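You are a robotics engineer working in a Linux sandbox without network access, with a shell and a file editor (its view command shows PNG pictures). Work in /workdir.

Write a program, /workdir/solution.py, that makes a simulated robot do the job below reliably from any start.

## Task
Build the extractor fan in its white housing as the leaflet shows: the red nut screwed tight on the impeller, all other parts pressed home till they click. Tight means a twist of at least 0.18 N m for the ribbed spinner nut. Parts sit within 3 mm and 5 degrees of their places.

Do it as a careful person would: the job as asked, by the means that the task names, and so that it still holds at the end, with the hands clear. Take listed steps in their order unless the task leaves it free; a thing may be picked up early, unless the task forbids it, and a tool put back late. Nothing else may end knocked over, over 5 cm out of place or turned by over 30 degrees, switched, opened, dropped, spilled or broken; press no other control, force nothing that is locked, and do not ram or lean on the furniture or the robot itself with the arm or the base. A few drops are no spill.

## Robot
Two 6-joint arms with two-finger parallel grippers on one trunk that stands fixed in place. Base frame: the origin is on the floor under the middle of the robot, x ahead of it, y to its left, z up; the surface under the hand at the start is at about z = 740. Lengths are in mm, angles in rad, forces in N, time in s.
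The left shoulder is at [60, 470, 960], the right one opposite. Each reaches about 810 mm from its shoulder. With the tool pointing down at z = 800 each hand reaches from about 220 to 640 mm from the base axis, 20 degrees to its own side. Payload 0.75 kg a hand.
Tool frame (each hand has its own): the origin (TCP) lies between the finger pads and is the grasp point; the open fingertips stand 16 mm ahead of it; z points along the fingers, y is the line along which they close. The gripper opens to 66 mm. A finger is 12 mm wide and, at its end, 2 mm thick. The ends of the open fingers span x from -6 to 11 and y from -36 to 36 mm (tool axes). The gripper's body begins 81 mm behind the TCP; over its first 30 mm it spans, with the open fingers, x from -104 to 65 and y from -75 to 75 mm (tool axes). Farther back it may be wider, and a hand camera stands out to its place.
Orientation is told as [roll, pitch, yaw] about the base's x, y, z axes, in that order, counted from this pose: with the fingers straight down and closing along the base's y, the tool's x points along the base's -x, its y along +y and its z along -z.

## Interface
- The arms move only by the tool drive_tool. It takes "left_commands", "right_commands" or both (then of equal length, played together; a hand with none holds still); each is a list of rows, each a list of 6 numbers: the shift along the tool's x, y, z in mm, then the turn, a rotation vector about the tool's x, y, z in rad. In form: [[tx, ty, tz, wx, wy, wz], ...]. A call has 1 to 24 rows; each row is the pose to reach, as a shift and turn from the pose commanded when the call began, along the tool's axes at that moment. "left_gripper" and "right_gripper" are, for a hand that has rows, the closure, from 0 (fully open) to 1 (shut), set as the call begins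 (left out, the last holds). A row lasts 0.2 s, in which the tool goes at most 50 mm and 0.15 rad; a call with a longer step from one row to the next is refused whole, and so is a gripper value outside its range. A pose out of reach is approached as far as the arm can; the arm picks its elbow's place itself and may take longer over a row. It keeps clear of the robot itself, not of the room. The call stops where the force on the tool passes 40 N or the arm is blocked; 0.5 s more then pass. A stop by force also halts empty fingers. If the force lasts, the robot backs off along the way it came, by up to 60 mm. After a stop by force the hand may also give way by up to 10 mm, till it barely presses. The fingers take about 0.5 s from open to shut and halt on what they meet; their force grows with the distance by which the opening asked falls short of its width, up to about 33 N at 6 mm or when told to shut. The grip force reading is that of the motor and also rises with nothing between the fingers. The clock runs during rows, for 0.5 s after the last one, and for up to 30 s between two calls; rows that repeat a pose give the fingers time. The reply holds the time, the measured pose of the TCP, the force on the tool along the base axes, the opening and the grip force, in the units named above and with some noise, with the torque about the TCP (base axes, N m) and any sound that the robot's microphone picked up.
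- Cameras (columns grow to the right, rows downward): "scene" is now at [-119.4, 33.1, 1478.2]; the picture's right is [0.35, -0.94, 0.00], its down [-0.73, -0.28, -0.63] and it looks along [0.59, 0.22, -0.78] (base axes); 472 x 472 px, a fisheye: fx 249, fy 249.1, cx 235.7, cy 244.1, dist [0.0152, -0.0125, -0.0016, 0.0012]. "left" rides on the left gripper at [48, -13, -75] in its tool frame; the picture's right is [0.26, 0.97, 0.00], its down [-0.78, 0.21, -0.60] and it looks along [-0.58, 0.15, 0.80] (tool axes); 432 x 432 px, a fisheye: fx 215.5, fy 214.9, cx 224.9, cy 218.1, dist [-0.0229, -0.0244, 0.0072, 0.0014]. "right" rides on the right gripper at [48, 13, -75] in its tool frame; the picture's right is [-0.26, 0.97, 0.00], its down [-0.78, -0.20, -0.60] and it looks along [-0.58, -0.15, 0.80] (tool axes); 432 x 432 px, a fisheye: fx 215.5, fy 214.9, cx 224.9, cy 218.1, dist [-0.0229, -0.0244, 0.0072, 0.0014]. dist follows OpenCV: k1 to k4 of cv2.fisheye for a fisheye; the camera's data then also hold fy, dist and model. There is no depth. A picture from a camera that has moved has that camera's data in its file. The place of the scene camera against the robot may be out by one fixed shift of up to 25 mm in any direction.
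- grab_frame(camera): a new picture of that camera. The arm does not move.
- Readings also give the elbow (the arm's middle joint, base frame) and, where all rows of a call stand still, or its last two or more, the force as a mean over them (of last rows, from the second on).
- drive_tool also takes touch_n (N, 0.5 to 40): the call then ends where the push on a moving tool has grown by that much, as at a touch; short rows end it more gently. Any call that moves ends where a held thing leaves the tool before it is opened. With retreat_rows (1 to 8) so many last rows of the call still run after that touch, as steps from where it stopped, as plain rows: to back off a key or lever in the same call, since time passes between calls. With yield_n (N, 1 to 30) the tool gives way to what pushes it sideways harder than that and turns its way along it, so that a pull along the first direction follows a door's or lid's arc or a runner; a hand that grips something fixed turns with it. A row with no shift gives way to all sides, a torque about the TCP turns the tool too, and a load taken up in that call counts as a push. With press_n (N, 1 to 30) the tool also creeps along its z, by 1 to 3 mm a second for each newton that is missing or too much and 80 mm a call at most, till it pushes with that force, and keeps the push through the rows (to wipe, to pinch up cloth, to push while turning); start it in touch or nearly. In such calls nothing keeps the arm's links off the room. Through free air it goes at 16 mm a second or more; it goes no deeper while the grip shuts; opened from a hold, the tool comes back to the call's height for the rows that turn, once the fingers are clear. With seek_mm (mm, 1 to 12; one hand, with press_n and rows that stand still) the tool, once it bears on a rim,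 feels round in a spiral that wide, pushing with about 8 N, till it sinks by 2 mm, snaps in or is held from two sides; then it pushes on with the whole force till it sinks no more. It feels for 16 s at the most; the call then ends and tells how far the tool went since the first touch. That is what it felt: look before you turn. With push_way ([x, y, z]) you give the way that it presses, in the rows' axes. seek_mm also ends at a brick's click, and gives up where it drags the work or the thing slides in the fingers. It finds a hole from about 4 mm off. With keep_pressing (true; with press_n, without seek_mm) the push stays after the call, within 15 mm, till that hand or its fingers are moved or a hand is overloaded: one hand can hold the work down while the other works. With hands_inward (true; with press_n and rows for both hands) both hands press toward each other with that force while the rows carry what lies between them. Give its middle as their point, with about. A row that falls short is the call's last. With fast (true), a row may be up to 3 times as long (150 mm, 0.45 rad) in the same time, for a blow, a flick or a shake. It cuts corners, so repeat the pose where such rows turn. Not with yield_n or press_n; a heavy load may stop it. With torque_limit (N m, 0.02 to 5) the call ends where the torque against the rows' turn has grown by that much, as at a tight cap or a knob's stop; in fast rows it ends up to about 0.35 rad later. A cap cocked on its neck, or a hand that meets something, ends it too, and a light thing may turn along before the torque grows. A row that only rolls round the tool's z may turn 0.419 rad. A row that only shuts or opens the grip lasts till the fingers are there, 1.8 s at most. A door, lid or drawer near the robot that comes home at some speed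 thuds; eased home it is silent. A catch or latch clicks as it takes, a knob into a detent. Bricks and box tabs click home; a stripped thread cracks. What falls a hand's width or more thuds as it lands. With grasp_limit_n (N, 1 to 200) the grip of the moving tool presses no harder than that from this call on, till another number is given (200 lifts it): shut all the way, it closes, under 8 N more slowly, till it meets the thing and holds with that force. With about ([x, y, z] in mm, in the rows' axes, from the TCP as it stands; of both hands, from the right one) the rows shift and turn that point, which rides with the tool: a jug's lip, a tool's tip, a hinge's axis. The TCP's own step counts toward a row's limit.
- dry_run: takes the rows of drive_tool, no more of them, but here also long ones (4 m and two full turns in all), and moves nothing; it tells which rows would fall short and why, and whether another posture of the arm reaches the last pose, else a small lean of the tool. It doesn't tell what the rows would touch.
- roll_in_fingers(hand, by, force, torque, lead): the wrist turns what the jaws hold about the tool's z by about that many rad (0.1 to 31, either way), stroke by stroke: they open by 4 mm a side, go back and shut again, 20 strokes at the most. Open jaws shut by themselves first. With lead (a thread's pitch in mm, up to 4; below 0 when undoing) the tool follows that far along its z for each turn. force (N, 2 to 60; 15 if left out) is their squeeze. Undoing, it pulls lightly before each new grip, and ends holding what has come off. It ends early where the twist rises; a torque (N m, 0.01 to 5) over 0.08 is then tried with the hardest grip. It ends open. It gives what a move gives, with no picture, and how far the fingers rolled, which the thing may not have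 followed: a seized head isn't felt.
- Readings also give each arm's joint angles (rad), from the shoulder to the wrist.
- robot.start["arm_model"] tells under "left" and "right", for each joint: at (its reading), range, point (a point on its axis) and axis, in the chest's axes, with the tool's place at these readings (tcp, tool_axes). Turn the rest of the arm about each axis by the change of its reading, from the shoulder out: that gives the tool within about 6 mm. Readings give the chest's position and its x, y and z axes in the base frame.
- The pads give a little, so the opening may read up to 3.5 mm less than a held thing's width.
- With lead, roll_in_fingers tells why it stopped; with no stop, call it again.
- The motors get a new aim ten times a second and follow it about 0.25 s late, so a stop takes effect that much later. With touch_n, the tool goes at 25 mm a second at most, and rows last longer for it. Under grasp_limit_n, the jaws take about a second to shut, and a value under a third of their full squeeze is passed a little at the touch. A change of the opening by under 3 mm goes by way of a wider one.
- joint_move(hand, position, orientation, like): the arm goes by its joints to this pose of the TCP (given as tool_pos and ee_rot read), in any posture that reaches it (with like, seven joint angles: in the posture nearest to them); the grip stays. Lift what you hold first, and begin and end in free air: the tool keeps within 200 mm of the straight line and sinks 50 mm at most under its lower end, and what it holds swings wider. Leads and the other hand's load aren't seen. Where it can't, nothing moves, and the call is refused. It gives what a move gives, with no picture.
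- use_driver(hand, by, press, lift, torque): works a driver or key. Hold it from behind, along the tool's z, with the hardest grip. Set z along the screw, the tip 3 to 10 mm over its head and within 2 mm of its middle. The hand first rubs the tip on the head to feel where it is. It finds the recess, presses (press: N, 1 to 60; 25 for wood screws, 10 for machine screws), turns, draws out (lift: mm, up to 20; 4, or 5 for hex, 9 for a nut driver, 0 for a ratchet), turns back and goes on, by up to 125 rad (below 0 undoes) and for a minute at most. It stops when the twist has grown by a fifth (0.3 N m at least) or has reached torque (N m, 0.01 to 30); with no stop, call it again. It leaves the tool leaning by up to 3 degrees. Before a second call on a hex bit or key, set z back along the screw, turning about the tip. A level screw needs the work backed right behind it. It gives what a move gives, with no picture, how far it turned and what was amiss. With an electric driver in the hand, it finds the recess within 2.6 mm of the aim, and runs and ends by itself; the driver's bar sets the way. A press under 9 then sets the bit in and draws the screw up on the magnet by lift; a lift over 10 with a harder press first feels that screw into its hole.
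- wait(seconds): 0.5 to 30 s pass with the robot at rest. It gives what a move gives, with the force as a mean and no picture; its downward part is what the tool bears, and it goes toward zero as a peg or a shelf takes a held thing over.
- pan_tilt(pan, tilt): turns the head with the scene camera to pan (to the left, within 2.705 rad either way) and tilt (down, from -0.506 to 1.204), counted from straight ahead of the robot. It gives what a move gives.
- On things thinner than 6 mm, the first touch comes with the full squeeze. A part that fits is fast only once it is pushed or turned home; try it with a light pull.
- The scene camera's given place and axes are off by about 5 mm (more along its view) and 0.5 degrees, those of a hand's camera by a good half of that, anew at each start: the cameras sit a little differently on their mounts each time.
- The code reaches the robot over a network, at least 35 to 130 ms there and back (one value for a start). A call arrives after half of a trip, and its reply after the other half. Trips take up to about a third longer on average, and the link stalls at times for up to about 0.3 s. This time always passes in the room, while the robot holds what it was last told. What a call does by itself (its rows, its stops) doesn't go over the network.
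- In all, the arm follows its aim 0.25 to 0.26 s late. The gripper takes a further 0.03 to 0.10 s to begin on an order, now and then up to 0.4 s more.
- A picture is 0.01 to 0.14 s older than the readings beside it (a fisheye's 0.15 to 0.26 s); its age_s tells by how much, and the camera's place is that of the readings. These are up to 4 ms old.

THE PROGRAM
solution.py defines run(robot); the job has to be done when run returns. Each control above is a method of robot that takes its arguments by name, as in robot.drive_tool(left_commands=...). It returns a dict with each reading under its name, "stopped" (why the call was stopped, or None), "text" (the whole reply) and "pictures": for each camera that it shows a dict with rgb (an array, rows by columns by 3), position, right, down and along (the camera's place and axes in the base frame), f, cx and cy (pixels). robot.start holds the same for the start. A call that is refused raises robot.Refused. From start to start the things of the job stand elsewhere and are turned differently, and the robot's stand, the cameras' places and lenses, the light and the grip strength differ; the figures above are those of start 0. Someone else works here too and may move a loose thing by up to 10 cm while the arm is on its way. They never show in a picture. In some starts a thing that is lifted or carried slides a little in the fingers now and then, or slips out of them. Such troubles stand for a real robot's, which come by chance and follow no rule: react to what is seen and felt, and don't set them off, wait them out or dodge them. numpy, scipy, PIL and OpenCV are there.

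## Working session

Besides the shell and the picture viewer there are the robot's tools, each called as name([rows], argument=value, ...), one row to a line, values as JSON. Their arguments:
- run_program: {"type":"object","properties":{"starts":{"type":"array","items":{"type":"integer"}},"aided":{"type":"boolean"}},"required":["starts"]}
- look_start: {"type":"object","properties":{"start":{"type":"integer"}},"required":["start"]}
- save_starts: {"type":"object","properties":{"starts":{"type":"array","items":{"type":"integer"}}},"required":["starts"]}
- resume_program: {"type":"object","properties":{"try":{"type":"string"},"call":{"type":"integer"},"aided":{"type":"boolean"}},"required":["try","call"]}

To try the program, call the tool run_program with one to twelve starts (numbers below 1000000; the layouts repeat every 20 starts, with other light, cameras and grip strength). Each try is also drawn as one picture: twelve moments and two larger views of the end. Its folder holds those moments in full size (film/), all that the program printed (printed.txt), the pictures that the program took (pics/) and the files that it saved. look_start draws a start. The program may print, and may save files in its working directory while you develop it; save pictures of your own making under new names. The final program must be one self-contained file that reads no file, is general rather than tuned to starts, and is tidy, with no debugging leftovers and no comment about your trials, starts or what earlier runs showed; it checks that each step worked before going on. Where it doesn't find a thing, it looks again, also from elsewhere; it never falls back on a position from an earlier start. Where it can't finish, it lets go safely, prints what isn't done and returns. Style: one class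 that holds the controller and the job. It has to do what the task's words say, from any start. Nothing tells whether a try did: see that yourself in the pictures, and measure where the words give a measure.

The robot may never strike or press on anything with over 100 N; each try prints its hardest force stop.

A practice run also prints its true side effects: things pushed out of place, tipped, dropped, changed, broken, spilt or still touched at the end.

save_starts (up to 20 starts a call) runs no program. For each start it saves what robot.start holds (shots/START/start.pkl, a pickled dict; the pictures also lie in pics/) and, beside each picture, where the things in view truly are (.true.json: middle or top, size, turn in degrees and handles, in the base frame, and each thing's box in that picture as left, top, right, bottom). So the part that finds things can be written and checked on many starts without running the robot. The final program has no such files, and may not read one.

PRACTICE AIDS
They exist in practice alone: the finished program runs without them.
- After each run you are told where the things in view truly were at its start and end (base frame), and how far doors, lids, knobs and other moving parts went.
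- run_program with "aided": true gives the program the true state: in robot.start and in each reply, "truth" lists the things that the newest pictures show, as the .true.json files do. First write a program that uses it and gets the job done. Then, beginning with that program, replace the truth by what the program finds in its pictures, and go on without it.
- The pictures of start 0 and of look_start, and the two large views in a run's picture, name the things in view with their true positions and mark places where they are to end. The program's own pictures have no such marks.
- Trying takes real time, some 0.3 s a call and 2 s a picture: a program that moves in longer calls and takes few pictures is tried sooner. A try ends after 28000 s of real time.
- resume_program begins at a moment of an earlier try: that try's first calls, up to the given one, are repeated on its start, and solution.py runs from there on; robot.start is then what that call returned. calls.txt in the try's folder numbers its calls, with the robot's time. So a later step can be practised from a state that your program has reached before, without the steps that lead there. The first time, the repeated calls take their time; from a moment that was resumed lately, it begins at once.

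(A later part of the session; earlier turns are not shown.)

```bash
cd /workdir && wc -l src/*.py && cat src/a_geometry.py src/b_vision.py
```

```text
  197 src/a_geometry.py
  277 src/b_vision.py
  250 src/c_models.py
  251 src/d_control.py
  224 src/e_seeing.py
  353 src/f_handling.py
  138 src/g_job.py
  132 src/h_slats.py
   66 src/i_build.py
 1888 total
"""Builds the extractor fan: motor, impeller, nut, three modules, cover, five slats.

Lengths are in mm, angles in rad unless a name says degrees; poses are 4 x 4 matrices in the base frame.
"""
import re
from contextlib import suppress
from functools import lru_cache
from itertools import product
from types import SimpleNamespace as Record

import cv2
import numpy as np
from scipy.spatial.transform import Rotation

# ---------------------------------------------------------------- geometry


def rotation(vector):
    return cv2.Rodrigues(np.asarray(vector, float))[0]


def rot_x(angle):
    c, s = np.cos(angle), np.sin(angle)
    return np.array([[1, 0, 0], [0, c, -s], [0, s, c]])


def rot_y(angle):
    c, s = np.cos(angle), np.sin(angle)
    return np.array([[c, 0, s], [0, 1, 0], [-s, 0, c]])


def rot_z(angle):
    c, s = np.cos(angle), np.sin(angle)
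    return np.array([[c, -s, 0], [s, c, 0], [0, 0, 1]])


def pose(axes=None, place=(0, 0, 0)):
    T = np.eye(4)
    if axes is not None:
        T[:3, :3] = axes
    T[:3, 3] = place
    return T


def shift(x=0., y=0., z=0.):
    return pose(None, (x, y, z))


def inverse(T):
    return pose(T[:3, :3].T, -T[:3, :3].T @ T[:3, 3])


def apply(T, points):
    return np.asarray(points, float) @ T[:3, :3].T + T[:3, 3]


def from_twist(twist):
    return pose(rotation(twist[3:]), twist[:3])


def to_twist(T):
    return np.r_[T[:3, 3], Rotation.from_matrix(T[:3, :3]).as_rotvec()]


def turned(T, axes, point):
    """Pose T after the rotation `axes` (base frame) about `point`."""
    return pose(axes, point - axes @ point) @ T


def tipped(T, sway, pitch, height=0.):
    """Pose T with its top tipped toward its -x and its -y end dipped (degrees), about a point at `height` in it."""
    return T @ shift(z=height) @ pose(rot_x(np.radians(pitch)) @ rot_y(-np.radians(sway))) @ shift(z=-height)


def between(A, B, part):
    turn = to_twist(inverse(A) @ B)[3:]
    return pose(A[:3, :3] @ rotation(turn * part), A[:3, 3] + (B[:3, 3] - A[:3, 3]) * part)


def yaw_of(T):
    return np.arctan2(T[1, 0] - T[0, 1], T[0, 0] + T[1, 1])


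def upright(T):
    return T[2, 2] > .95


def wrap(angle, period=2 * np.pi):
    return (angle + period / 2) % period - period / 2


def steps(start, end, longest):
    return np.linspace(start, end, int(abs(end - start) / longest) + 2)[1:]


def norm(vectors):
    return np.linalg.norm(vectors, axis=-1)


def unit(vectors):
    return vectors / np.maximum(norm(vectors), 1e-12)[..., None]


# ---------------------------------------------------------------- the arms

HANDS = ('left', 'right')
OTHER = {'left': 'right', 'right': 'left'}
SIDE = {'left': 1, 'right': -1}
SHOULDER = {'left': np.array([60., 470, 960]), 'right': np.array([60., -470, 960])}
UPPER_ARM, FOREARM, HAND = np.array([59.55, 0, 300]), 300., 199.74
LOWEST = np.array([-3., -1.8, .25, -3., -1.8, -3.])
HIGHEST = np.array([3., 1.2217, 3.05, 3., 2.19, 3.])
STIFFNESS = np.array([43., 265, 227, 78, 37, 10.4])                  # N m per rad
SAG = np.radians([0, .03, 0, -.2, .1, 0])                            # unread yield per N m of weight
DOWN = np.diag([-1., 1, -1])
FLANGE = rot_y(np.pi / 2)
MOUNT = {'left': pose(rotation([-.5442, -.4187, 1.2644]), [48.2, -12.8, -74.4]),
         'right': pose(rotation([-.4484, -.5826, 1.7598]), [48.2, 12.6, -75.9])}
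OPENING = 66.
TIP = np.array([10., 0, 15.5])                                       # lowest corner of a leaning finger


def leaning(heading, lean, sway=0.):
    """Tool axes (degrees): fingers lean toward `heading`, close across it, and sway about it."""
    heading, lean, sway = np.radians([heading, lean, sway])
    return rot_z(heading) @ rot_x(sway) @ rot_y(-lean) @ DOWN


def chain(hand, q):
    """Tool pose, joint axes and points on them, for waist, shoulder, elbow and three wrist angles."""
    waist = rot_z(q[0])
    upper = waist @ rot_y(q[1])
    fore = upper @ rot_y(q[2] - np.pi / 2)
    rolled = fore @ rot_x(q[3])
    bent = rolled @ rot_y(q[4])
    elbow = SHOULDER[hand] + upper @ UPPER_ARM
    wrist = elbow + FOREARM * fore[:, 0]
    axes = np.array([waist[:, 2], waist[:, 1], waist[:, 1], fore[:, 0], rolled[:, 1], bent[:, 0]])
    points = np.array([SHOULDER[hand]] * 2 + [elbow] + [wrist] * 3)
    return pose(bent @ rot_x(q[5]) @ FLANGE, wrist + HAND * bent[:, 0]), axes, points


def forward(hand, q):
    return chain(hand, q)[0]


def jacobian(hand, q):
    T, axes, points = chain(hand, q)
    return np.vstack([np.cross(axes, T[:3, 3] - points).T, axes.T])


def solve(hand, T, near=None, spare=1e-6):
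    """Joint angles for a tool pose, elbow up, the wrist as `near` has it and `spare` mm or more short of full reach."""
    wrist = T[:3, 3] - HAND * T[:3, 2] - SHOULDER[hand]
    upper = norm(UPPER_ARM)
    span = np.clip(norm(wrist), 20, upper + FOREARM - spare)
    rise = np.arctan2(wrist[2], np.hypot(wrist[0], wrist[1]))
    at_shoulder = np.arccos((upper ** 2 + span ** 2 - FOREARM ** 2) / (2 * upper * span))
    at_wrist = np.arccos((FOREARM ** 2 + span ** 2 - upper ** 2) / (2 * FOREARM * span))
    waist = np.arctan2(wrist[1], wrist[0])
    shoulder = np.arctan2(UPPER_ARM[2], UPPER_ARM[0]) - rise - at_shoulder
    M = (rot_z(waist) @ rot_y(at_wrist - rise)).T @ T[:3, :3] @ FLANGE.T
    q = np.array([waist, shoulder, np.pi / 2 - rise + at_wrist - shoulder,
                  np.arctan2(M[1, 0], -M[2, 0]), np.arccos(np.clip(M[0, 0], -1, 1)), np.arctan2(M[0, 1], M[0, 2])])
    if near is None:
        return q
    options = [near + wrap(option - near) for option in (q, q * [1, 1, 1, 1, -1, 1] + [0, 0, 0, np.pi, 0, np.pi])]
    return min(options, key=lambda option: norm(option - near))


def weight_torque(hand, q):
    """What the arm's own weight puts on each joint, in N m."""
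    T, axes, points = chain(hand, q)
    masses = ((1., points[1] + .65 * (points[2] - points[1]), 2), (.9, points[2] + .55 * (points[3] - points[2]), 3),
              (.85, apply(T, [-15, 0, -110]), 6))
    torque = np.zeros(6)
    for mass, centre, joints in masses:
        torque[:joints] += (np.cross(centre - points, [0, 0, -9.81e-3 * mass]) * axes).sum(1)[:joints]
    return torque


def slack(hand, q):
    """Middle and half width of the band in which friction lets a joint's aim lie off its angle."""
    load = weight_torque(hand, q) / STIFFNESS
    return (-load * [0, .56, .5, .6, 0, 0] - [0, .004, 0, 0, 0, 0],
            abs(load) * [0, .56, 0, 0, 0, 0] + [.003, .002, .006, .004, .006, .002])


def heading_of(tool):
    """The way, in degrees, across which the fingers close."""
    return np.degrees(np.arctan2(-tool[0, 1], tool[1, 1]))


def bearing(hand, place):
    """The way, in degrees, from a shoulder to a place."""
    return np.degrees(np.arctan2(*(place[:3] - SHOULDER[hand])[1::-1]))

# ---------------------------------------------------------------- pictures and outlines


def make_picture(data):
    axes = np.array([data['right'], data['down'], data['along']], float).T
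    left, _, right = np.linalg.svd(axes)
    told = pose(left @ right, data['position'])
    return Record(rgb=np.asarray(data['rgb'], np.float32), focal=np.array([data['f'], data.get('fy', data['f'])]),
                  centre=np.array([data['cx'], data['cy']]), dist=np.array(data['dist']), told=told, pose=told,
                  blockers=[], classes=None)


def to_pixels(picture, seen):
    """Fisheye projection of points given in the camera's frame."""
    off_axis = np.maximum(np.hypot(seen[..., 0], seen[..., 1]), 1e-9)
    angle = np.arctan2(off_axis, seen[..., 2])
    radius = angle * np.polyval(np.r_[picture.dist[::-1], 1], angle ** 2)
    return picture.centre + picture.focal * (radius / off_axis)[..., None] * seen[..., :2]


def project(picture, points):
    return to_pixels(picture, apply(inverse(picture.pose), points))


def rays(picture, pixels):
    flat = (np.asarray(pixels, float) - picture.centre) / picture.focal
    radius = angle = norm(flat)
    for _ in range(8):
        angle = radius / np.polyval(np.r_[picture.dist[::-1], 1], angle ** 2)
    seen = np.concatenate([unit(flat) * np.sin(angle)[..., None], np.cos(angle)[..., None]], -1)
    return seen @ picture.pose[:3, :3].T


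def on_level(picture, pixels, height):
    way, eye = rays(picture, pixels), picture.pose[:3, 3]
    return eye + way * ((height - eye[2]) / np.minimum(way[..., 2], -1e-3))[..., None]


def sample(image, pixels):
    pixels = pixels.astype(np.float32)
    return cv2.remap(image, pixels[..., 0], pixels[..., 1], cv2.INTER_LINEAR)


def in_frame(picture, pixels, border=4):
    size = np.array(picture.rgb.shape[1::-1])
    inside = (pixels > border).all(-1) & (pixels < size - 1 - border).all(-1)
    return inside & (norm((pixels - picture.centre) / picture.focal) < 1. - border / picture.focal[0])


def circle(radius, centre=(0, 0), corners=32):
    angles = np.arange(corners) * 2 * np.pi / corners
    return radius * np.c_[np.cos(angles), np.sin(angles)] + centre


def rectangle(half_x, half_y, centre=(0, 0)):
    return np.array([[1., -1], [1, 1], [-1, 1], [-1, -1]]) * [half_x, half_y] + centre


def solid(*levels):
    """A convex body from stacked (height, polygon) levels, with its faces and edges."""
    corner = np.array([np.c_[polygon, np.full(len(polygon), height)] for height, polygon in levels], float)
    following = np.roll(corner, -1, 1)
    sides = unit(np.cross(following[1:] - corner[:-1], corner[1:] - following[:-1]))
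    up = np.tile([0., 0, 1], (1, corner.shape[1], 1))
    normal = np.concatenate([-up, sides, up])
    offset = (normal * np.concatenate([corner[:1], corner[:-1], corner[-1:]])).sum(2)
    face = np.arange(offset.size).reshape(offset.shape)
    return Record(normal=normal.reshape(-1, 3), offset=offset.ravel(), corners=corner.reshape(-1, 3),
                  start=np.concatenate([corner, corner[:-1]]).reshape(-1, 3),
                  end=np.concatenate([following, corner[1:]]).reshape(-1, 3),
                  face_a=np.r_[face[:-1].ravel(), face[1:-1].ravel()],
                  face_b=np.r_[face[1:].ravel(), np.roll(face[1:-1], 1, 1).ravel()])


def prism(polygon, bottom, top):
    return solid((bottom, polygon), (top, polygon))


def turned_body(*profile):
    return solid(*[(height, circle(radius)) for height, radius in profile])


def silhouette(body, eye):
    """Starts, ends and outward directions of the edges that bound a convex body as seen from `eye`."""
    facing = body.normal @ eye > body.offset
    rim = facing[body.face_a] != facing[body.face_b]
    return body.start[rim], body.end[rim], body.normal[body.face_a[rim]] + body.normal[body.face_b[rim]]


def loop(polygon, height):
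    """A level polygon as edges, in the form of `silhouette`."""
    start = np.c_[polygon, np.full(len(polygon), height)]
    end = np.roll(start, -1, 0)
    return start, end, np.cross(end - start, [0, 0, 1])


def hidden(body, eye, points, margin=0.):
    """Which points a convex body, grown by `margin`, hides from `eye`."""
    a = body.normal @ eye - body.offset - margin
    b = points @ body.normal.T - body.offset - margin
    crossing = a / np.where(a == b, 1e-9, a - b)
    enter = np.where((a > 0) & (b <= 0), crossing, 0).max(1)
    leave = np.where((a <= 0) & (b > 0), crossing, 1).min(1)
    return (enter < leave) & ~((a > 0) & (b > 0)).any(1)


def unblocked(picture, points, blockers=()):
    free = np.ones(len(points), bool)
    for body, T, margin in list(picture.blockers) + list(blockers):
        back = inverse(T)
        free &= ~hidden(body, apply(back, picture.pose[:3, 3]), apply(back, points), margin)
    return free


def edge_points(picture, model, T, blockers=(), spacing=3.):
    """Points along the edges of a model at pose T that the picture should show.

    A model's `edges(eye)` lists (starts, ends, outward directions, colour); the colour is a weighting of red, green
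    and blue that falls across the edge going outward, or zero for any change. Its `bodies` hide edges behind them.
    """
    eye = apply(inverse(T), picture.pose[:3, 3])
    found = []
    for start, end, outward, colour in model.edges(eye):
        length = norm(project(picture, apply(T, start)) - project(picture, apply(T, end)))
        run = np.r_[0, np.cumsum(np.minimum(length, 400))]
        at = np.arange(spacing / 2, run[-1], spacing)
        i = np.searchsorted(run, at) - 1
        part = (at - run[i]) / (run[i + 1] - run[i])
        found.append((start[i] + (end - start)[i] * part[:, None], (end - start)[i], outward[i],
                      np.tile(colour, (len(i), 1))))
    points, along, outward, colour = (np.concatenate(column) for column in zip(*found))
    pixels = project(picture, apply(T, points))
    own = [(body, T, -.3) for body in model.bodies]
    keep = in_frame(picture, pixels) & unblocked(picture, apply(T, points), own + list(blockers))
    points, pixels = points[keep], pixels[keep]
    tangent = unit(project(picture, apply(T, points + .01 * unit(along[keep]))) - pixels)
    normal = tangent[:, ::-1] * [1, -1]
    away = project(picture, apply(T, points + .01 * unit(outward[keep]))) - pixels
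    normal *= np.sign((normal * away).sum(1))[:, None]
    return Record(points=points, pixels=pixels, normal=normal, colour=colour[keep].astype(np.float32))


def match_edges(picture, edges, reach):
    """Looks across each edge point for the best step; adds where it lies and how much it counts."""
    offsets = np.arange(-reach - 1, reach + 1.01, .5)
    line = edges.pixels[:, None] + offsets[None, :, None] * edges.normal[:, None]
    aside = (edges.normal[:, ::-1] * [1, -1])[:, None]
    profile = sum(sample(picture.rgb, line + k * aside) for k in (-1, 0, 1)) / 3
    change, offsets = profile[:, :-2] - profile[:, 2:], offsets[1:-1]
    fall = np.where(edges.colour.any(1)[:, None], (change * edges.colour[:, None]).sum(2), norm(change) / 1.7)
    best = np.argmax((fall * np.exp(-.5 * (offsets / reach) ** 2))[:, 1:-1], 1) + 1
    before, peak, after = (fall[np.arange(len(fall)), best + k] for k in (-1, 0, 1))
    offset = offsets[best] + .5 * np.clip(.5 * (before - after) / np.minimum(before - 2 * peak + after, -1e-6), -1, 1)
    edges.found = edges.pixels + offset[:, None] * edges.normal
    edges.weight = np.clip(peak / 20, 0, 1) * (peak > 4) * (peak >= np.maximum(before, after))
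    return edges


def edge_error(picture, edges, T):
    return ((edges.found - project(picture, apply(T, edges.points))) * edges.normal).sum(1)


def fit(pictures, model, T, spread, reaches=(6, 4, 2.5, 2), blockers=(), prior=None):
    """Refines a model's pose on its edges in one or more pictures.

    `spread` is how far the pose may stray from `prior` along and about the model's own axes. Returns the pose, the
    information that the pictures hold on it, and the share and number of edge points that agree.
    """
    prior = T if prior is None else prior
    hold = np.diag(1 / np.maximum(spread, 1e-6) ** 2)
    nudges = [from_twist(twist) for twist in np.eye(6) * 1e-4]
    result = Record(pose=T, information=np.zeros((6, 6)), share=0., count=0)
    for reach in reaches:
        views = [(picture, edge_points(picture, model, T, blockers)) for picture in pictures]
        views = [(picture, match_edges(picture, edges, reach)) for picture, edges in views if len(edges.points)]
        if not views:
            return result
        weight = np.concatenate([edges.weight for _, edges in views])
        for _ in range(3):
            error, *nudged = (np.concatenate([edge_error(picture, edges, T @ nudge) for picture, edges in views])
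                              for nudge in [np.eye(4)] + nudges)
            slope = (error - np.array(nudged)).T / 1e-4
            trust = weight / (1 + (error / (reach / 4)) ** 2)
            information = slope.T @ (slope * trust[:, None])
            pull = slope.T @ (trust * error) - hold @ to_twist(inverse(prior) @ T)
            T = T @ from_twist(np.linalg.solve(information + hold, pull))
    agree = (abs(error) < 1.2) & (weight > 0)
    return Record(pose=T, information=information, share=agree.mean(), count=agree.sum())


def slide_into_place(picture, model, T, reach, turns=(0,), scales=(1,), blockers=()):
    """Where the model's outline best fits the picture when slid, turned and scaled: its edge points and pixels."""
    edges = edge_points(picture, model, T, blockers, spacing=4)
    if len(edges.points) < 10:
        return edges, None
    blur = cv2.GaussianBlur(picture.rgb, (0, 0), 2.)
    across, down = cv2.Sobel(blur, -1, 1, 0) / 8, cv2.Sobel(blur, -1, 0, 1) / 8
    offsets = np.arange(-reach, reach + 1, 2)
    slides = np.stack(np.meshgrid(offsets, offsets), -1).reshape(-1, 2)
    middle, best, best_score = edges.pixels.mean(0), None, -np.inf
    for turn in turns:
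        for scale in scales:
            pixels = (edges.pixels - middle) @ rot_z(turn)[:2, :2].T * scale + middle
            tried = pixels[:, None] + slides
            rise = sum((sample(slope, tried) * edges.colour[:, None]).sum(2) * edges.normal[:, k:k + 1]
                       for k, slope in enumerate((across, down)))
            score = np.clip(-rise, -4, 10).sum(0)
            if score.max() > best_score:
                best, best_score = pixels + slides[score.argmax()], score.max()
    return edges, best


def pose_from_pixels(picture, points, pixels, T, spread):
    """The pose near T that puts model points on these pixels."""
    prior, hold = T, np.diag(1 / np.maximum(spread, 1e-6) ** 2)
    for _ in range(5):
        now = project(picture, apply(T, points))
        slope = np.stack([(project(picture, apply(T @ from_twist(twist), points)) - now).ravel() / 1e-4
                          for twist in np.eye(6) * 1e-4], 1)
        pull = slope.T @ (pixels - now).ravel() - hold @ to_twist(inverse(prior) @ T)
        T = T @ from_twist(np.linalg.solve(slope.T @ slope + hold, pull))
    return T


def ramp(values, start, end):
    return np.clip((values - start) / (end - start), 0, 1)


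def colour_classes(picture, table_height):
    """How much each pixel looks like each kind of surface, judged against the table's own colour; NaN if unseen."""
    rows, columns = picture.rgb.shape[:2]
    pixels = np.stack(np.meshgrid(np.arange(0, columns, 3), np.arange(0, rows, 3)), -1).reshape(-1, 2)
    places = on_level(picture, pixels, table_height + 10)
    seen = in_frame(picture, pixels) & (rays(picture, pixels)[:, 2] < -.1) & unblocked(picture, places)
    tone = np.log(cv2.GaussianBlur(picture.rgb, (0, 0), .7) + 6)
    table = tone[pixels[:, 1], pixels[:, 0]][seen & (norm(places[:, :2] - [550, 0]) < 520)]
    blueness = table[:, 2] - table[:, 0]
    tone = tone - np.median(table[blueness > np.percentile(blueness, 85) - .12], 0)
    warm, green, light = tone @ np.float32([1, 0, -1]), tone @ np.float32([-1, 2, -1]), tone.mean(2)
    plain = ramp(abs(green), .35, .2)
    neutral = ramp(warm, .1, .22) * ramp(warm, .7, .5) * plain
    classes = {'table': ramp(warm, .22, .1) * plain * ramp(light, -1.1, -.8), 'dark': ramp(light, -.45, -.9) * plain,
               'grey': neutral * ramp(light, -1.1, -.8), 'white': neutral * ramp(light, .1, .3),
               'warm': ramp(warm, .45, .75) * ramp(green, -.45, -.25), 'green': ramp(green, .25, .7),
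               'red': ramp(warm, .45, .75) * ramp(green, -.25, -.5)}
    seen = np.kron(seen.reshape(-1, len(range(0, columns, 3))), np.ones((3, 3)))[:rows, :columns]
    return {name: np.where(seen, image, np.nan).astype(np.float32) for name, image in classes.items()}


def likeness(picture, marks, places, axes):
    """For each place, how well the picture shows the colours of a model's marks there; NaN where it can't tell."""
    score = np.ones(len(places))
    for name, points in marks:
        pixels = project(picture, places[:, None] + points @ axes.T).astype(np.float32)
        values = cv2.remap(picture.classes[name], pixels[..., 0], pixels[..., 1], cv2.INTER_NEAREST,
                           borderValue=np.nan)
        known = np.isfinite(values).sum(1)
        score *= np.where(known > .4 * len(points), np.nansum(values, 1) / np.maximum(known, 1), np.nan)
    return score


def search(pictures, marks, places, yaws, count=3):
    """The few likely upright poses of a model's marks among these places and yaws, each with its score."""
    scores = np.array([[likeness(picture, marks, places, rot_z(yaw)) for picture in pictures] for yaw in yaws])
    scores = np.nansum(scores, 1) / np.maximum(np.isfinite(scores).sum(1), 1)
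    found = []
    for _ in range(count):
        turn, at = np.unravel_index(scores.argmax(), scores.shape)
        if scores[turn, at] < max([.12] + [score / 2 for score, _ in found]):
            break
        near = norm(places - places[at]) < 12
        weight = ramp(scores[turn], .85 * scores[turn, at], scores[turn, at] + 1e-6) * near + 1e-9 * near
        found.append((scores[turn, at], pose(rot_z(yaws[turn]), weight @ places / weight.sum())))
        scores[:, norm(places - places[at]) < 25] = 0
    return found
```

```bash
cd /workdir && cat src/c_models.py
```

```text
# ---------------------------------------------------------------- the things

TABLE = 740.
PLATE = 65.                                                          # top of the housing above the table
ANY, BRIGHT, DARK = np.zeros(3), np.full(3, 1 / 3), np.full(3, -1 / 3)
WHITE_ON_BLUE, DARK_ON_WHITE, WARM = np.array([1, 0, -.3]), np.array([0, 0, -1.]), np.array([.8, 0, -.8])
RED, GREEN = np.array([.8, -.4, -.4]), np.array([-.5, 1, -.5])
NOTCHES = np.arange(-2, 3) * 28.                                     # where the slats stand in their stand
SLOTS = np.arange(2, -3, -1) * 19.                                   # and where in the cover
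DIP = 2.5                                                            # degrees by which a slat's far end leads
FIRMLY = 7.5                                                         # the push that takes a part down after its click
STROKE = .25                                                         # the nut's way down the shaft in one stroke
SLATS = tuple(f'{order} slat' for order in ('first', 'second', 'third', 'fourth', 'fifth'))


def finger_bodies(width):
    shape = ((-90, -26, 24, 0, 28), (-45, -30, 30, 0, 27), (16.5, -3, 10, 0, 2.5))
    return [solid(*[(z, rectangle((x1 - x0) / 2, (y1 - y0) / 2, ((x0 + x1) / 2, side * (width + y0 + y1) / 2)))
                    for z, x0, x1, y0, y1 in shape]) for side in (1, -1)]


HAND_BODIES = [prism(rectangle(28, 76), -135, -78), prism(rectangle(22, 38, (44, 0)), -100, -71),
               prism(rectangle(40, 36, (-65, 0)), -135, -81), prism(rectangle(32, 40), -240, -135)]
BASE = prism(rectangle(228, 600), 0, 778)


def skin(bodies, spacing=10.):
    """Points along the edges of some bodies."""
    return np.unique(np.concatenate([np.linspace(start, end, int(norm(end - start) / spacing) + 2)
                                     for body in bodies for start, end in zip(body.start, body.end)]).round(1), axis=0)


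@lru_cache(None)
def hand_skin(width):
    return np.concatenate([skin(finger_bodies(width), 5.), skin(HAND_BODIES)])


def distance(body, T, points):
    """The least distance from points to a convex body at pose T; a little short beside its edges."""
    local = apply(inverse(T), points)
    low, high = body.corners.min(0), body.corners.max(0)
    boxed = np.maximum(low - local, local - high).max(1)
    near = boxed < max(boxed.min(), 0) + 25
    return np.maximum((local[near] @ body.normal.T - body.offset).max(1), boxed[near]).min()


def clearance(points, obstacles):
    """How far points stay from the obstacles, the robot's base and the table, to which they may come a little nearer."""
    return min([points[:, 2].min() - TABLE + 6, distance(BASE, np.eye(4), points)]
               + [distance(body, T, points) for body, T in obstacles])


def ring(radius, height, corners=10):
    return np.c_[circle(radius, corners=corners), np.full(corners, height)]


def grid(xs, ys, height):
    return np.array([[x, y, height] for x in xs for y in ys], float)


def frame(half_x, half_y, height):
    """Corners and middles of the sides of a level rectangle."""
    return np.delete(grid((-half_x, 0, half_x), (-half_y, 0, half_y), height), 4, 0)


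def turns(count, period):
    return [pose(rot_z(period * k / count)) for k in range(count)]


def plain_model(body, colour, marks, period, knobs=(), knob_colour=ANY):
    """A convex part of one colour, with `knobs` on it; `period` is the turn after which it looks the same, 0 if round."""
    def edges(eye):
        return [(*silhouette(body, eye), colour)] + [(*silhouette(knob, eye), knob_colour) for knob in knobs]
    return Record(edges=edges, bodies=[body, *knobs], hull=body, marks=marks, period=period,
                  starts=turns(12, period) if period else [np.eye(4)])


def block(half_x, half_y, height):
    """A box with a bevel round its foot."""
    outline = rectangle(half_x, half_y)
    return solid((0, rectangle(half_x - 1.4, half_y - 1.4)), (1.4, outline), (height, outline))


def housing_model():
    sockets = [prism(circle(12.2, (0, 72.2)), 0, 6.7), prism(rectangle(23.45, 11.4, (0, -72.2)), 0, 6.7),
               prism(rectangle(12.3, 17.35, (-72.1, 0)), 0, 6.9)]
    plate = prism(rectangle(93.1, 93.1), -2.8, 0)

    def edges(eye):
        return ([(*silhouette(socket, eye), DARK_ON_WHITE) for socket in sockets]
                + [(*silhouette(plate, eye), WHITE_ON_BLUE), (*loop(circle(50.4, corners=72), 0), DARK)])
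    posts = [prism(rectangle(8, 8, centre), 0, 13) for centre in rectangle(82, 82)]
    return Record(edges=edges, bodies=sockets, hull=prism(rectangle(93.1, 93.1), -PLATE, 0), posts=posts)


def motor_model():
    can = turned_body((0, 21), (29, 21), (30, 20))
    boss = turned_body((30, 9), (36.3, 9), (37, 8.3))
    shaft = turned_body((37, 4), (71, 4), (72, 3))

    def edges(eye):
        band = [(*loop(circle(21.1), height)[:2], np.tile([0, 0, way], (32, 1)), DARK_ON_WHITE)
                for height, way in ((14.9, -1), (22.7, 1))]
        return band + [(*silhouette(can, eye), ANY), (*silhouette(boss, eye), DARK), (*silhouette(shaft, eye), ANY)]
    return Record(edges=edges, bodies=[can, boss, shaft], hull=turned_body((0, 21), (30, 21), (72, 4)), period=0,
                  starts=[np.eye(4)],
                  marks=[('grey', ring(15, 30)), ('dark', ring(7, 34)), ('table', ring(38, 20))])


def impeller_model():
    hub, neck = turned_body((0, 18), (15.5, 18)), turned_body((15.5, 13.6), (25.3, 13.6), (26, 12.9))
    strip = rectangle(14.7, .5, (32.8, 0))
    blades = [solid(*[(height, strip @ rot_z(angle + lag)[:2, :2].T) for height, lag in ((2.8, -.63), (15.6, 0))])
              for angle in np.arange(7) * 2 * np.pi / 7]

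    def edges(eye):
        return ([(*silhouette(body, eye), ANY) for body in blades + [neck]]
                + [(*loop(circle(17.8), 15.3), ANY), (*loop(circle(4.3), 26), DARK)])
    return Record(edges=edges, bodies=blades + [hub, neck], hull=turned_body((0, 48), (16, 48), (26, 14)),
                  period=2 * np.pi / 7, starts=turns(4, 2 * np.pi / 7),
                  marks=[('grey', ring(10, 26)), ('grey', ring(32, 9, 16)), ('table', ring(58, 8))])


def cover_model():
    shell = prism(rectangle(93.1, 93.1), 0, 42)
    teeth = [prism(rectangle(6.5, 3.8, (x, y)), 28, 42) for x in SLOTS[1:] + 9.5 for y in (-60.5, 60.5)]

    def edges(eye):
        start, end, outward = loop(rectangle(56.7, 56.8), 42)
        near = ((start - eye) * outward).sum(1) < 0
        gaps = [loop(rectangle(3, 3.3, (x, y)), 42) for x in SLOTS for y in (-60.5, 60.5)]
        return [(*silhouette(shell, eye), WHITE_ON_BLUE), (start[near], end[near], -outward[near], BRIGHT),
                (*(np.concatenate([gap[k][::2] for gap in gaps]) for k in range(3)), DARK)]
    return Record(edges=edges, bodies=[], hull=shell, period=np.pi, teeth=teeth, starts=turns(2, np.pi),
                  marks=[('white', np.r_[frame(66, 70, 42), frame(84, 84, 42)]), ('table', frame(116, 116, 30)),
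                         ('table', frame(20, 20, 42))])


def end_edges(slat, eye):
    """The short edges in the outline of a slat that lies along y."""
    outline = silhouette(slat, eye)
    return (*(column[abs(outline[0] - outline[1])[:, 1] < 2] for column in outline), ANY)


def slat_model():
    body = solid(*[(height, rectangle(2.5 - bevel, 63.5 - bevel)) for height, bevel in ((0, 1), (1, 0), (19, 0), (20, 1))])

    def edges(eye):
        brim = np.array([[[2.5 * np.sign(eye[0]), y, 19]] for y in (-63, 63)])
        corner = np.sign(eye) * [2.5, 63.5, 0] + np.array([[[0, 0, 1]], [[0, 0, 19]]])
        return ([(*silhouette(body, eye), ANY), (*brim, np.array([[0, 0, -1.]]), BRIGHT)] + [end_edges(body, eye)] * 2
                + [(*corner, np.array([[np.sign(eye[0]), 0, 0]]), ANY)] * int(abs(eye[1]) > 63.5))
    return Record(edges=edges, bodies=[body], hull=prism(rectangle(2.5, 63.5), 0, 20), period=np.pi)


@lru_cache(None)
def stand_model(notches):
    """The stand with slats in the given notches."""
    base = prism(rectangle(70, 50), 0, 10)
    cuts = np.r_[-70, (NOTCHES[:, None] + [-3.3, 3.3]).ravel(), 70].reshape(-1, 2)
    blocks = [prism(rectangle((end - start) / 2, 5, ((start + end) / 2, y)), 10, 17)
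              for start, end in cuts for y in (-45, 45)]
    slats = [prism(rectangle(2.5, 63.5, (NOTCHES[k], 0)), 10, 29.5) for k in notches]

    def edges(eye):
        return ([(*silhouette(base, eye), WARM)] + [(*silhouette(block, eye), ANY) for block in blocks]
                + [(*loop(rectangle(2.4, 63.4, (NOTCHES[k], 0)), 29.5), BRIGHT) for k in notches]
                + [end_edges(slat, eye) for slat in slats] * 2)
    return Record(edges=edges, bodies=slats + blocks, hull=prism(rectangle(70, 64), 0, 30), period=np.pi,
                  starts=[shift(x) for x in (0, -28, -14, 14, 28)],
                  marks=[('warm', grid((-66, -42, -14, 14, 42, 66), (-42, 0, 42), 12)),
                         ('table', np.r_[grid((-84, 84), (-40, 0, 40), 12), grid((-42, -14, 14, 42), (-66, 66), 12)])])


HOUSING = housing_model()
MODELS = {
    'motor': motor_model(),
    'impeller': impeller_model(),
    'nut': plain_model(turned_body((0, 11.8), (1.1, 12.9), (10.4, 12.9), (15.8, 7.9)), RED,
                       [('red', ring(8, 11)), ('table', ring(26, 9))], 0, [prism(circle(4, corners=12), -.2, 0)], -RED),
    'capacitor': plain_model(turned_body((0, 9), (23.7, 9), (25, 8)), WARM,
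                             [('warm', np.r_[ring(4, 4, 4), ring(4, 11, 4)]), ('table', ring(24, 13))], 0,
                             [prism(circle(7.15, corners=16), 25, 25.2)], -WARM),
    'timer': plain_model(block(20, 8, 23), GREEN,
                         [('green', grid((-16, -9, 9, 16), (-4, 4), 20)), ('table', frame(32, 20, 15))], np.pi,
                         [prism(circle(4.45, corners=16), 23, 25.2)], -GREEN),
    'switch': plain_model(block(8.9, 14, 22), DARK,
                          [('dark', grid((-5, 5), (-10, 0, 10), 12)), ('table', frame(21, 26, 12))], np.pi,
                          [prism(circle(2.45, (0, y), 12), 22, 24) for y in (-8, 8)], WARM),
    'cover': cover_model(),
    'stand': stand_model((0, 1, 2, 3, 4)),
    **dict.fromkeys(SLATS, slat_model())}
ON_SIDE, ON_END, UPSIDE_DOWN = rot_x(np.pi / 2), rot_y(np.pi / 2), rot_x(np.pi)
FALLS = {'motor': [ON_SIDE], **dict.fromkeys(('nut', 'capacitor'), [ON_SIDE, UPSIDE_DOWN]),
         **dict.fromkeys(('timer', 'switch'), [ON_SIDE, ON_END, UPSIDE_DOWN])}
BADGES = {'capacitor': ring(3, 25, 4), 'timer': ring(2, 25, 4), 'switch': grid((0,), (-8, 8), 24)}


def middle(model):
    """The middle of a part's main body."""
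    return np.array([0, 0, model.bodies[0].corners[:, 2].max() / 2])


def foot(model, T):
    """The height of a part's lowest point."""
    return apply(T, model.hull.corners)[:, 2].min()


def laid(model, axes, spot):
    """The pose in which a part with these axes rests on a spot."""
    return pose(axes, spot - [*(axes @ middle(model))[:2], foot(model, pose(axes))])


def badge_weight(pictures, name, T):
    """Over 1 where pictures that face a part's top show its knobs or its disc, under 1 where they show its plain colour."""
    facing = [picture for picture in pictures if name in BADGES
              and unit(apply(inverse(T), picture.pose[:3, 3]) - BADGES[name][0])[2] > .4]
    plain = [likeness(picture, [(MODELS[name].marks[0][0], BADGES[name])], T[None, :3, 3], T[:3, :3])[0]
             for picture in facing]
    plain = [value for value in plain if np.isfinite(value)]
    return 1.3 - .8 * np.mean(plain) if plain else 1.


def convincing(name, found, strictness=1.):
    """Whether a fit shows a thing. Grey blades have faint edges; long straight edges also match when far out."""
    needed = {'impeller': .25, 'cover': .46, 'stand': .44, **dict.fromkeys(SLATS, .38)}.get(name, .33)
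    return found.share > needed * strictness and found.count > 10


def job(hand, across, corner, leans, seat, hover, rim, limit, button):
    """How a part is handled.

    It is `across` wide between the jaws, which take it at one of `leans` with the fingers' lowest corner at `corner`
    (ahead, left, above its foot). It is measured `hover` above its `seat` on the housing, first meets that `rim` above
    it, is pushed with up to `limit` N while held, and after that is pressed at its `button`.
    """
    return Record(hand=hand, across=across, corner=np.array(corner, float), leans=leans, seat=seat, hover=hover,
                  rim=rim, limit=limit, button=button, play=16 if across > 6 else 7)


JOBS = {
    'motor': job('left', 8, (3, 0, 48), (42, 46), (0, 0, -55), 62, 13, 13, (0, 0, 72)),
    'impeller': job('left', 27.2, (3, 0, 18), (42, 46), (0, 0, -17), 50, 35, 5, None),
    'nut': job('right', 26, (4, 0, 2.5), (46, 50), (0, 0, 9), 22, 8, 0, None),
    'capacitor': job('left', 18, (3, 0, 12), (42, 35, 48, 54), (0, 72.2, 0), 20, 7, 13, (0, 0, 25)),
    'timer': job('right', 16, (3, 0, 12), (42, 35, 46, 30, 50, 25, 54, 58, 62), (0, -72.2, 0), 20, 7, 13, (-10, 0, 23)),
    'switch': job('right', 28, (2, 0, 11.5), (42, 35, 46, 30, 50, 25, 54, 58, 62), (-72.1, 0, 0), 20, 7, 13, (0, 0, 22)),
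    'cover': job('right', 36.4, (3, -74.9, 30), (40, 35, 45, 30, 25, 50, 55), (0, 0, 0), 30, 13, 8, (0, -74.9, 42)),
    **{name: job('left', 5, (0, 0, 10), (62, 58, 52, 46, 38, 30, 22), (x, 0, 29), 26, 13, 4, (0, 0, 20))
       for name, x in zip(SLATS, SLOTS)}}
```

```bash
cd /workdir && cat src/d_control.py
```

```text
class Setback(Exception):
    """A step went wrong in a way that a fresh attempt may mend."""


class FanBuilder:
    """Calibrates and drives the two soft arms, finds the parts and puts the fan together."""

    def __init__(self, robot):
        self.robot = robot
        self.catches = 0
        self.setbacks = 0
        self.cracked = False
        self.arms = {hand: Record(offset=np.zeros(6), mount=MOUNT[hand], trim=np.zeros((2, 6)), q=None, aim=None,
                                  part=None, held=None, then=None, gripped=0., unsure=True, surveys=0)
                     for hand in HANDS}
        self.housing = shift(575, 0, TABLE + PLATE)
        self.sightings = []
        self.places = {}
        self.stock = (0, 1, 2, 3, 4)
        self.seated = []
        self.done = []
        self.take_reading(robot.start)
        for arm in self.arms.values():
            arm.aim = arm.q.copy()

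    # ------------------------------------------------------------ readings and true poses

    def call(self, control, **arguments):
        """Uses one of the robot's controls, and notes where the arms are and how many catches were heard to take."""
        reply = getattr(self.robot, control)(**arguments)
        for line in reply['text'].splitlines():
            if line.startswith('heard'):
                self.catches = max(self.catches + len(re.findall('snap|click', line)) - line.count('pop'), 0)
                self.cracked |= 'crack' in line
        if control != 'grab_frame':
            self.take_reading(reply)
        return reply

    def take_reading(self, reply):
        """Works out the joint angles from the tool's pose and the coarser joint readings together."""
        self.reply = reply
        for hand, arm in self.arms.items():
            axes = Rotation.from_euler('xyz', reply[hand + '_ee_rot']).as_matrix() @ DOWN
            coarse = np.delete(reply[hand + '_joint angles'], 2) * [-SIDE[hand], 1, 1, -SIDE[hand], 1, -SIDE[hand]]
            q = solve(hand, pose(axes, reply[hand + '_tool_pos']), coarse)
            firmness = jacobian(hand, q) * np.repeat([.01, .5], 3)[:, None]
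            arm.q = q + np.linalg.solve(firmness.T @ firmness + np.eye(6), coarse - q)
            arm.width = reply[hand + '_grip_width']

    def true_angles(self, hand, q, offset=None):
        return q + (self.arms[hand].offset if offset is None else offset) + SAG * weight_torque(hand, q)

    def tool(self, hand):
        """Where the tool truly is."""
        return forward(hand, self.true_angles(hand, self.arms[hand].q))

    def motor_angles(self, hand, T, near=None):
        """The readings at which the tool truly has pose T, or comes nearest to it with the elbow still bent."""
        true = solve(hand, T, near)
        q = true - self.arms[hand].offset - SAG * weight_torque(hand, true)
        return q if q[2] > .41 else solve(hand, forward(hand, q), q, spare=3.5)

    def reachable(self, hand, T, bend=.25, elbow=.45):
        """Whether a pose lies well within the joints' ranges, with elbow and wrist far enough from straight."""
        q, spare = self.motor_angles(hand, T), np.array([.07, .015, .07, .07, .07, .07])
        return bool((q > LOWEST + spare).all() and (q < HIGHEST - spare).all()
                    and q[2] > elbow and q[4] > bend and abs(q[3]) < 2.4)

    def obstacles(self, ignore=()):
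        """The convex bodies on the table, each with its pose."""
        found = [(MODELS[name].hull, T) for name, T in self.places.items() if name not in ignore]
        if 'housing' not in ignore:
            found += [(body, self.housing) for body in [HOUSING.hull] + HOUSING.posts + HOUSING.bodies]
        return found

    def hand_bodies(self, hand):
        tool = self.tool(hand)
        return [(body, tool) for body in finger_bodies(self.arms[hand].width) + HAND_BODIES]

    def hand_and_load(self, hand):
        arm = self.arms[hand]
        return self.hand_bodies(hand) + ([(MODELS[arm.part].hull, self.tool(hand) @ arm.held)] if arm.part else [])

    def room(self, T, width, obstacles):
        """How far a hand at pose T stays from the table and from the obstacles."""
        return clearance(apply(T, hand_skin(round(width))), obstacles)

    # ------------------------------------------------------------ moving

    def send(self, hand, aims, width=None, **options):
        """Plays a list of joint aims, one a row, splitting steps that are too long. Tells whether all were played."""
        arm = self.arms[hand]
        path, waiting = [arm.aim], [np.clip(aim, LOWEST, HIGHEST) for aim in aims[::-1]]
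        while waiting:
            step = to_twist(inverse(forward(hand, path[-1])) @ forward(hand, waiting[-1]))
            if norm(step[:3]) > 47 or norm(step[3:]) > .14:
                waiting.append((path[-1] + waiting[-1]) / 2)
            else:
                path.append(waiting.pop())
        if width is not None:
            options[hand + '_gripper'] = float(np.clip(1 - width / OPENING, 0, 1))
        for first in range(1, len(path), 24):
            back, part = inverse(forward(hand, arm.aim)), path[first:first + 24]
            options[hand + '_commands'] = [to_twist(back @ forward(hand, aim)).tolist() for aim in part]
            stopped = self.call('drive_tool', **options)['stopped']
            arm.aim = arm.q + slack(hand, arm.q)[0] if stopped else part[-1]
            arm.unsure |= bool(stopped)
            if arm.part and width is None and arm.width < arm.gripped / 2:
                name, arm.part = arm.part, None
                self.places[name] = pose(None, [*(self.tool(hand) @ arm.held)[:2, 3], TABLE])
                raise Setback(f'the {name} slipped out of the fingers')
            if stopped:
                return False
        return True

    def aim_exactly(self, hand, aim):
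        """Gives the joints an aim close by in absolute terms; rows only add to the last one, and stray a little."""
        arm, T = self.arms[hand], forward(hand, np.clip(aim, LOWEST, HIGHEST))
        try:
            reply = self.call('joint_move', hand=hand, position=T[:3, 3].tolist(), like=self.reply[hand + '_joint angles'],
                              orientation=Rotation.from_matrix(T[:3, :3] @ DOWN).as_euler('xyz').tolist())
        except self.robot.Refused as reason:
            self.note('refused', reason)
            return self.send(hand, [aim] * 2)
        arm.unsure = bool(reply['stopped'])
        arm.aim = arm.q + slack(hand, arm.q)[0] if arm.unsure else np.clip(aim, LOWEST, HIGHEST)
        return not arm.unsure

    def follow(self, hand, path, width=None, force=None, rest=1, exact=False, **options):
        """Takes the joints along a path, leading each by what its friction needs.

        With `force` the hand also bears down by so many N on what it touches; `exact` is for one step in free air.
        """
        arm = self.arms[hand]
        start, last, aims = arm.q, arm.q, []
        for q in path:
            way = np.sign(q - last) * (abs(q - last) > 2e-4)
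            middle, half = slack(hand, q)
            aims.append(q + middle + arm.trim[0] + way * (half + arm.trim[1]))
            if force:
                aims[-1] -= 1e-3 * force * jacobian(hand, q)[2] / STIFFNESS
            last = np.where(way != 0, q, last)
        done = self.aim_exactly(hand, aims[-1]) if exact else self.send(hand, aims + aims[-1:] * rest, width, **options)
        if done and force is None:
            miss = np.clip(last - arm.q, -.01, .01) * abs(way) + .003 * way * (abs(arm.q - start) < 3e-4)
            gain = .12 * (1 if exact else ramp(arm.q[2], .6, 1.))
            arm.trim = np.clip(arm.trim + gain * miss * [np.ones(6), way], -.008, .008)
        return done

    def move(self, hand, goal, speed=20., **options):
        """Straight to a true pose, at `speed` mm a row."""
        start, q = self.tool(hand), self.arms[hand].q
        gap = to_twist(inverse(start) @ goal)
        rows = int(max(norm(gap[:3]) / speed, norm(gap[3:]) / (speed * .004))) + 1
        path = []
        for k in range(rows):
            q = self.motor_angles(hand, between(start, goal, (k + 1) / rows), q)
            path.append(q)
        return self.follow(hand, path, **options)

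    def correction(self, hand, goal, point, within):
        """How far `point` (tool frame) is from where the goal has it, and a change of few joints that mends it."""
        now = self.tool(hand)
        miss = np.r_[apply(goal, point) - apply(now, point), to_twist(goal @ inverse(now))[3:]] / within
        slope = jacobian(hand, self.arms[hand].q)
        slope[:3] += np.cross(slope[3:].T, now[:3, :3] @ point).T
        slope /= within[:, None]
        free = np.ones(6, bool)
        for _ in range(6):
            change = np.zeros(6)
            change[free] = np.linalg.solve(slope[:, free].T @ slope[:, free] + 300 * np.eye(free.sum()),
                                           slope[:, free].T @ miss)
            effect = np.where(free, abs(change) * norm(slope.T), np.inf)
            if effect.min() > .5 or free.sum() == 1:
                break
            free[effect.argmin()] = False
        return miss, change * free

    def settle(self, hand, goal, across=.6, along=1.5, turn=.012, point=TIP, tries=8):
        """Creeps till `point` (tool frame) is where the goal has it, within so much across and along the vertical.

        Gives the miss that is left, as a multiple of those bounds.
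        """
        within = np.array([across, across, along, turn, turn, turn])
        for left in range(tries, -1, -1):
            miss, change = self.correction(hand, goal, point, within)
            if abs(miss).max() < 1 or not left or not self.follow(hand, [self.arms[hand].q + change], exact=True):
                break
        self.note('settled', hand, tries - left, miss * within * [1, 1, 1, 57, 57, 57])
        return abs(miss).max()

    def way(self, hand, start, goal, speed):
        """A path by the joints between two true poses, never lower than the straight way."""
        first, last = self.motor_angles(hand, start, self.arms[hand].q), self.motor_angles(hand, goal)
        gap = to_twist(inverse(start) @ goal)
        rows = int(max(norm(gap[:3]) / speed, max(norm(gap[3:]), abs(last - first).max()) / (speed * .0035))) + 1
        path = []
        for part in np.linspace(0, 1, rows + 1):
            q = first + (last - first) * part
            T = forward(hand, self.true_angles(hand, q))
            sunk = start[2, 3] + (goal[2, 3] - start[2, 3]) * part - T[2, 3]
            path.append(self.motor_angles(hand, shift(z=sunk) @ T, q) if sunk > .5 else q)
        return path

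    def go(self, hand, goal, width=None, speed=35., first=True):
        """Up, across and down to a true pose, as low as keeps the hand and its load clear of everything.

        A hand that goes `first` has the other one, if that is empty, make way.
        """
        arm, other, start = self.arms[hand], OTHER[hand], self.tool(hand)
        points = hand_skin(round(max(arm.width, width or 0)))
        if arm.part:
            points = np.r_[points, apply(arm.held, skin([MODELS[arm.part].hull]))]
        first = first and not self.arms[other].part
        obstacles = self.obstacles() + ([] if first else self.hand_and_load(other))
        options = []
        for level in max(start[2, 3], goal[2, 3]) + np.r_[-abs((goal - start)[2, 3]):160:15]:
            ends = [shift(z=max(level - T[2, 3], 0)) @ T for T in (start, goal)]
            path = [forward(hand, self.true_angles(hand, q)) for q in self.way(hand, *ends, 25.)]
            options.append((min(clearance(apply(T, points), obstacles) for T in path), ends, path))
            if options[-1][0] > (19 if arm.part else 14):
                break
        room, ends, path = max(options, key=lambda option: option[0] - .02 * option[1][0][2, 3])
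        if first and any(distance(body, at, apply(T, points)) < 16 for body, at in self.hand_bodies(other)
                         for T in path + [goal, shift(z=-20) @ goal]):
            self.rest(other)
        self.note('go', hand, room, ends[1][2, 3] - goal[2, 3], goal)
        free = ends[0][2, 3] == start[2, 3] or self.move(hand, ends[0], rest=0)
        free = free and self.follow(hand, self.way(hand, self.tool(hand), ends[1], speed), width)
        if free and arm.unsure:
            self.aim_exactly(hand, arm.aim)
        if not (free and (ends[1][2, 3] == goal[2, 3] or self.move(hand, goal))):
            raise Setback(f'the {hand} arm was stopped on its way')

    def lift(self, hand, height, speed=20.):
        return self.move(hand, shift(z=height) @ self.tool(hand), speed)

    def rest(self, hand):
        """Takes a hand out of the way, to its own side."""
        goal = pose(leaning(-20 * SIDE[hand], 10), [400, 330 * SIDE[hand], 980])
        if norm((goal - self.tool(hand))[:3, 3]) > 20:
            self.go(hand, goal, None if self.arms[hand].part else OPENING, first=False)

    def set_jaws(self, hand, width, rows=3, **options):
        return self.send(hand, [self.arms[hand].aim] * rows, width, **options)

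    def bear(self, hand, force=0., **options):
        """Stays in place and bears down with `force`; with none, all load is off the hand."""
        return self.follow(hand, [self.arms[hand].q], force=force, **options)
```

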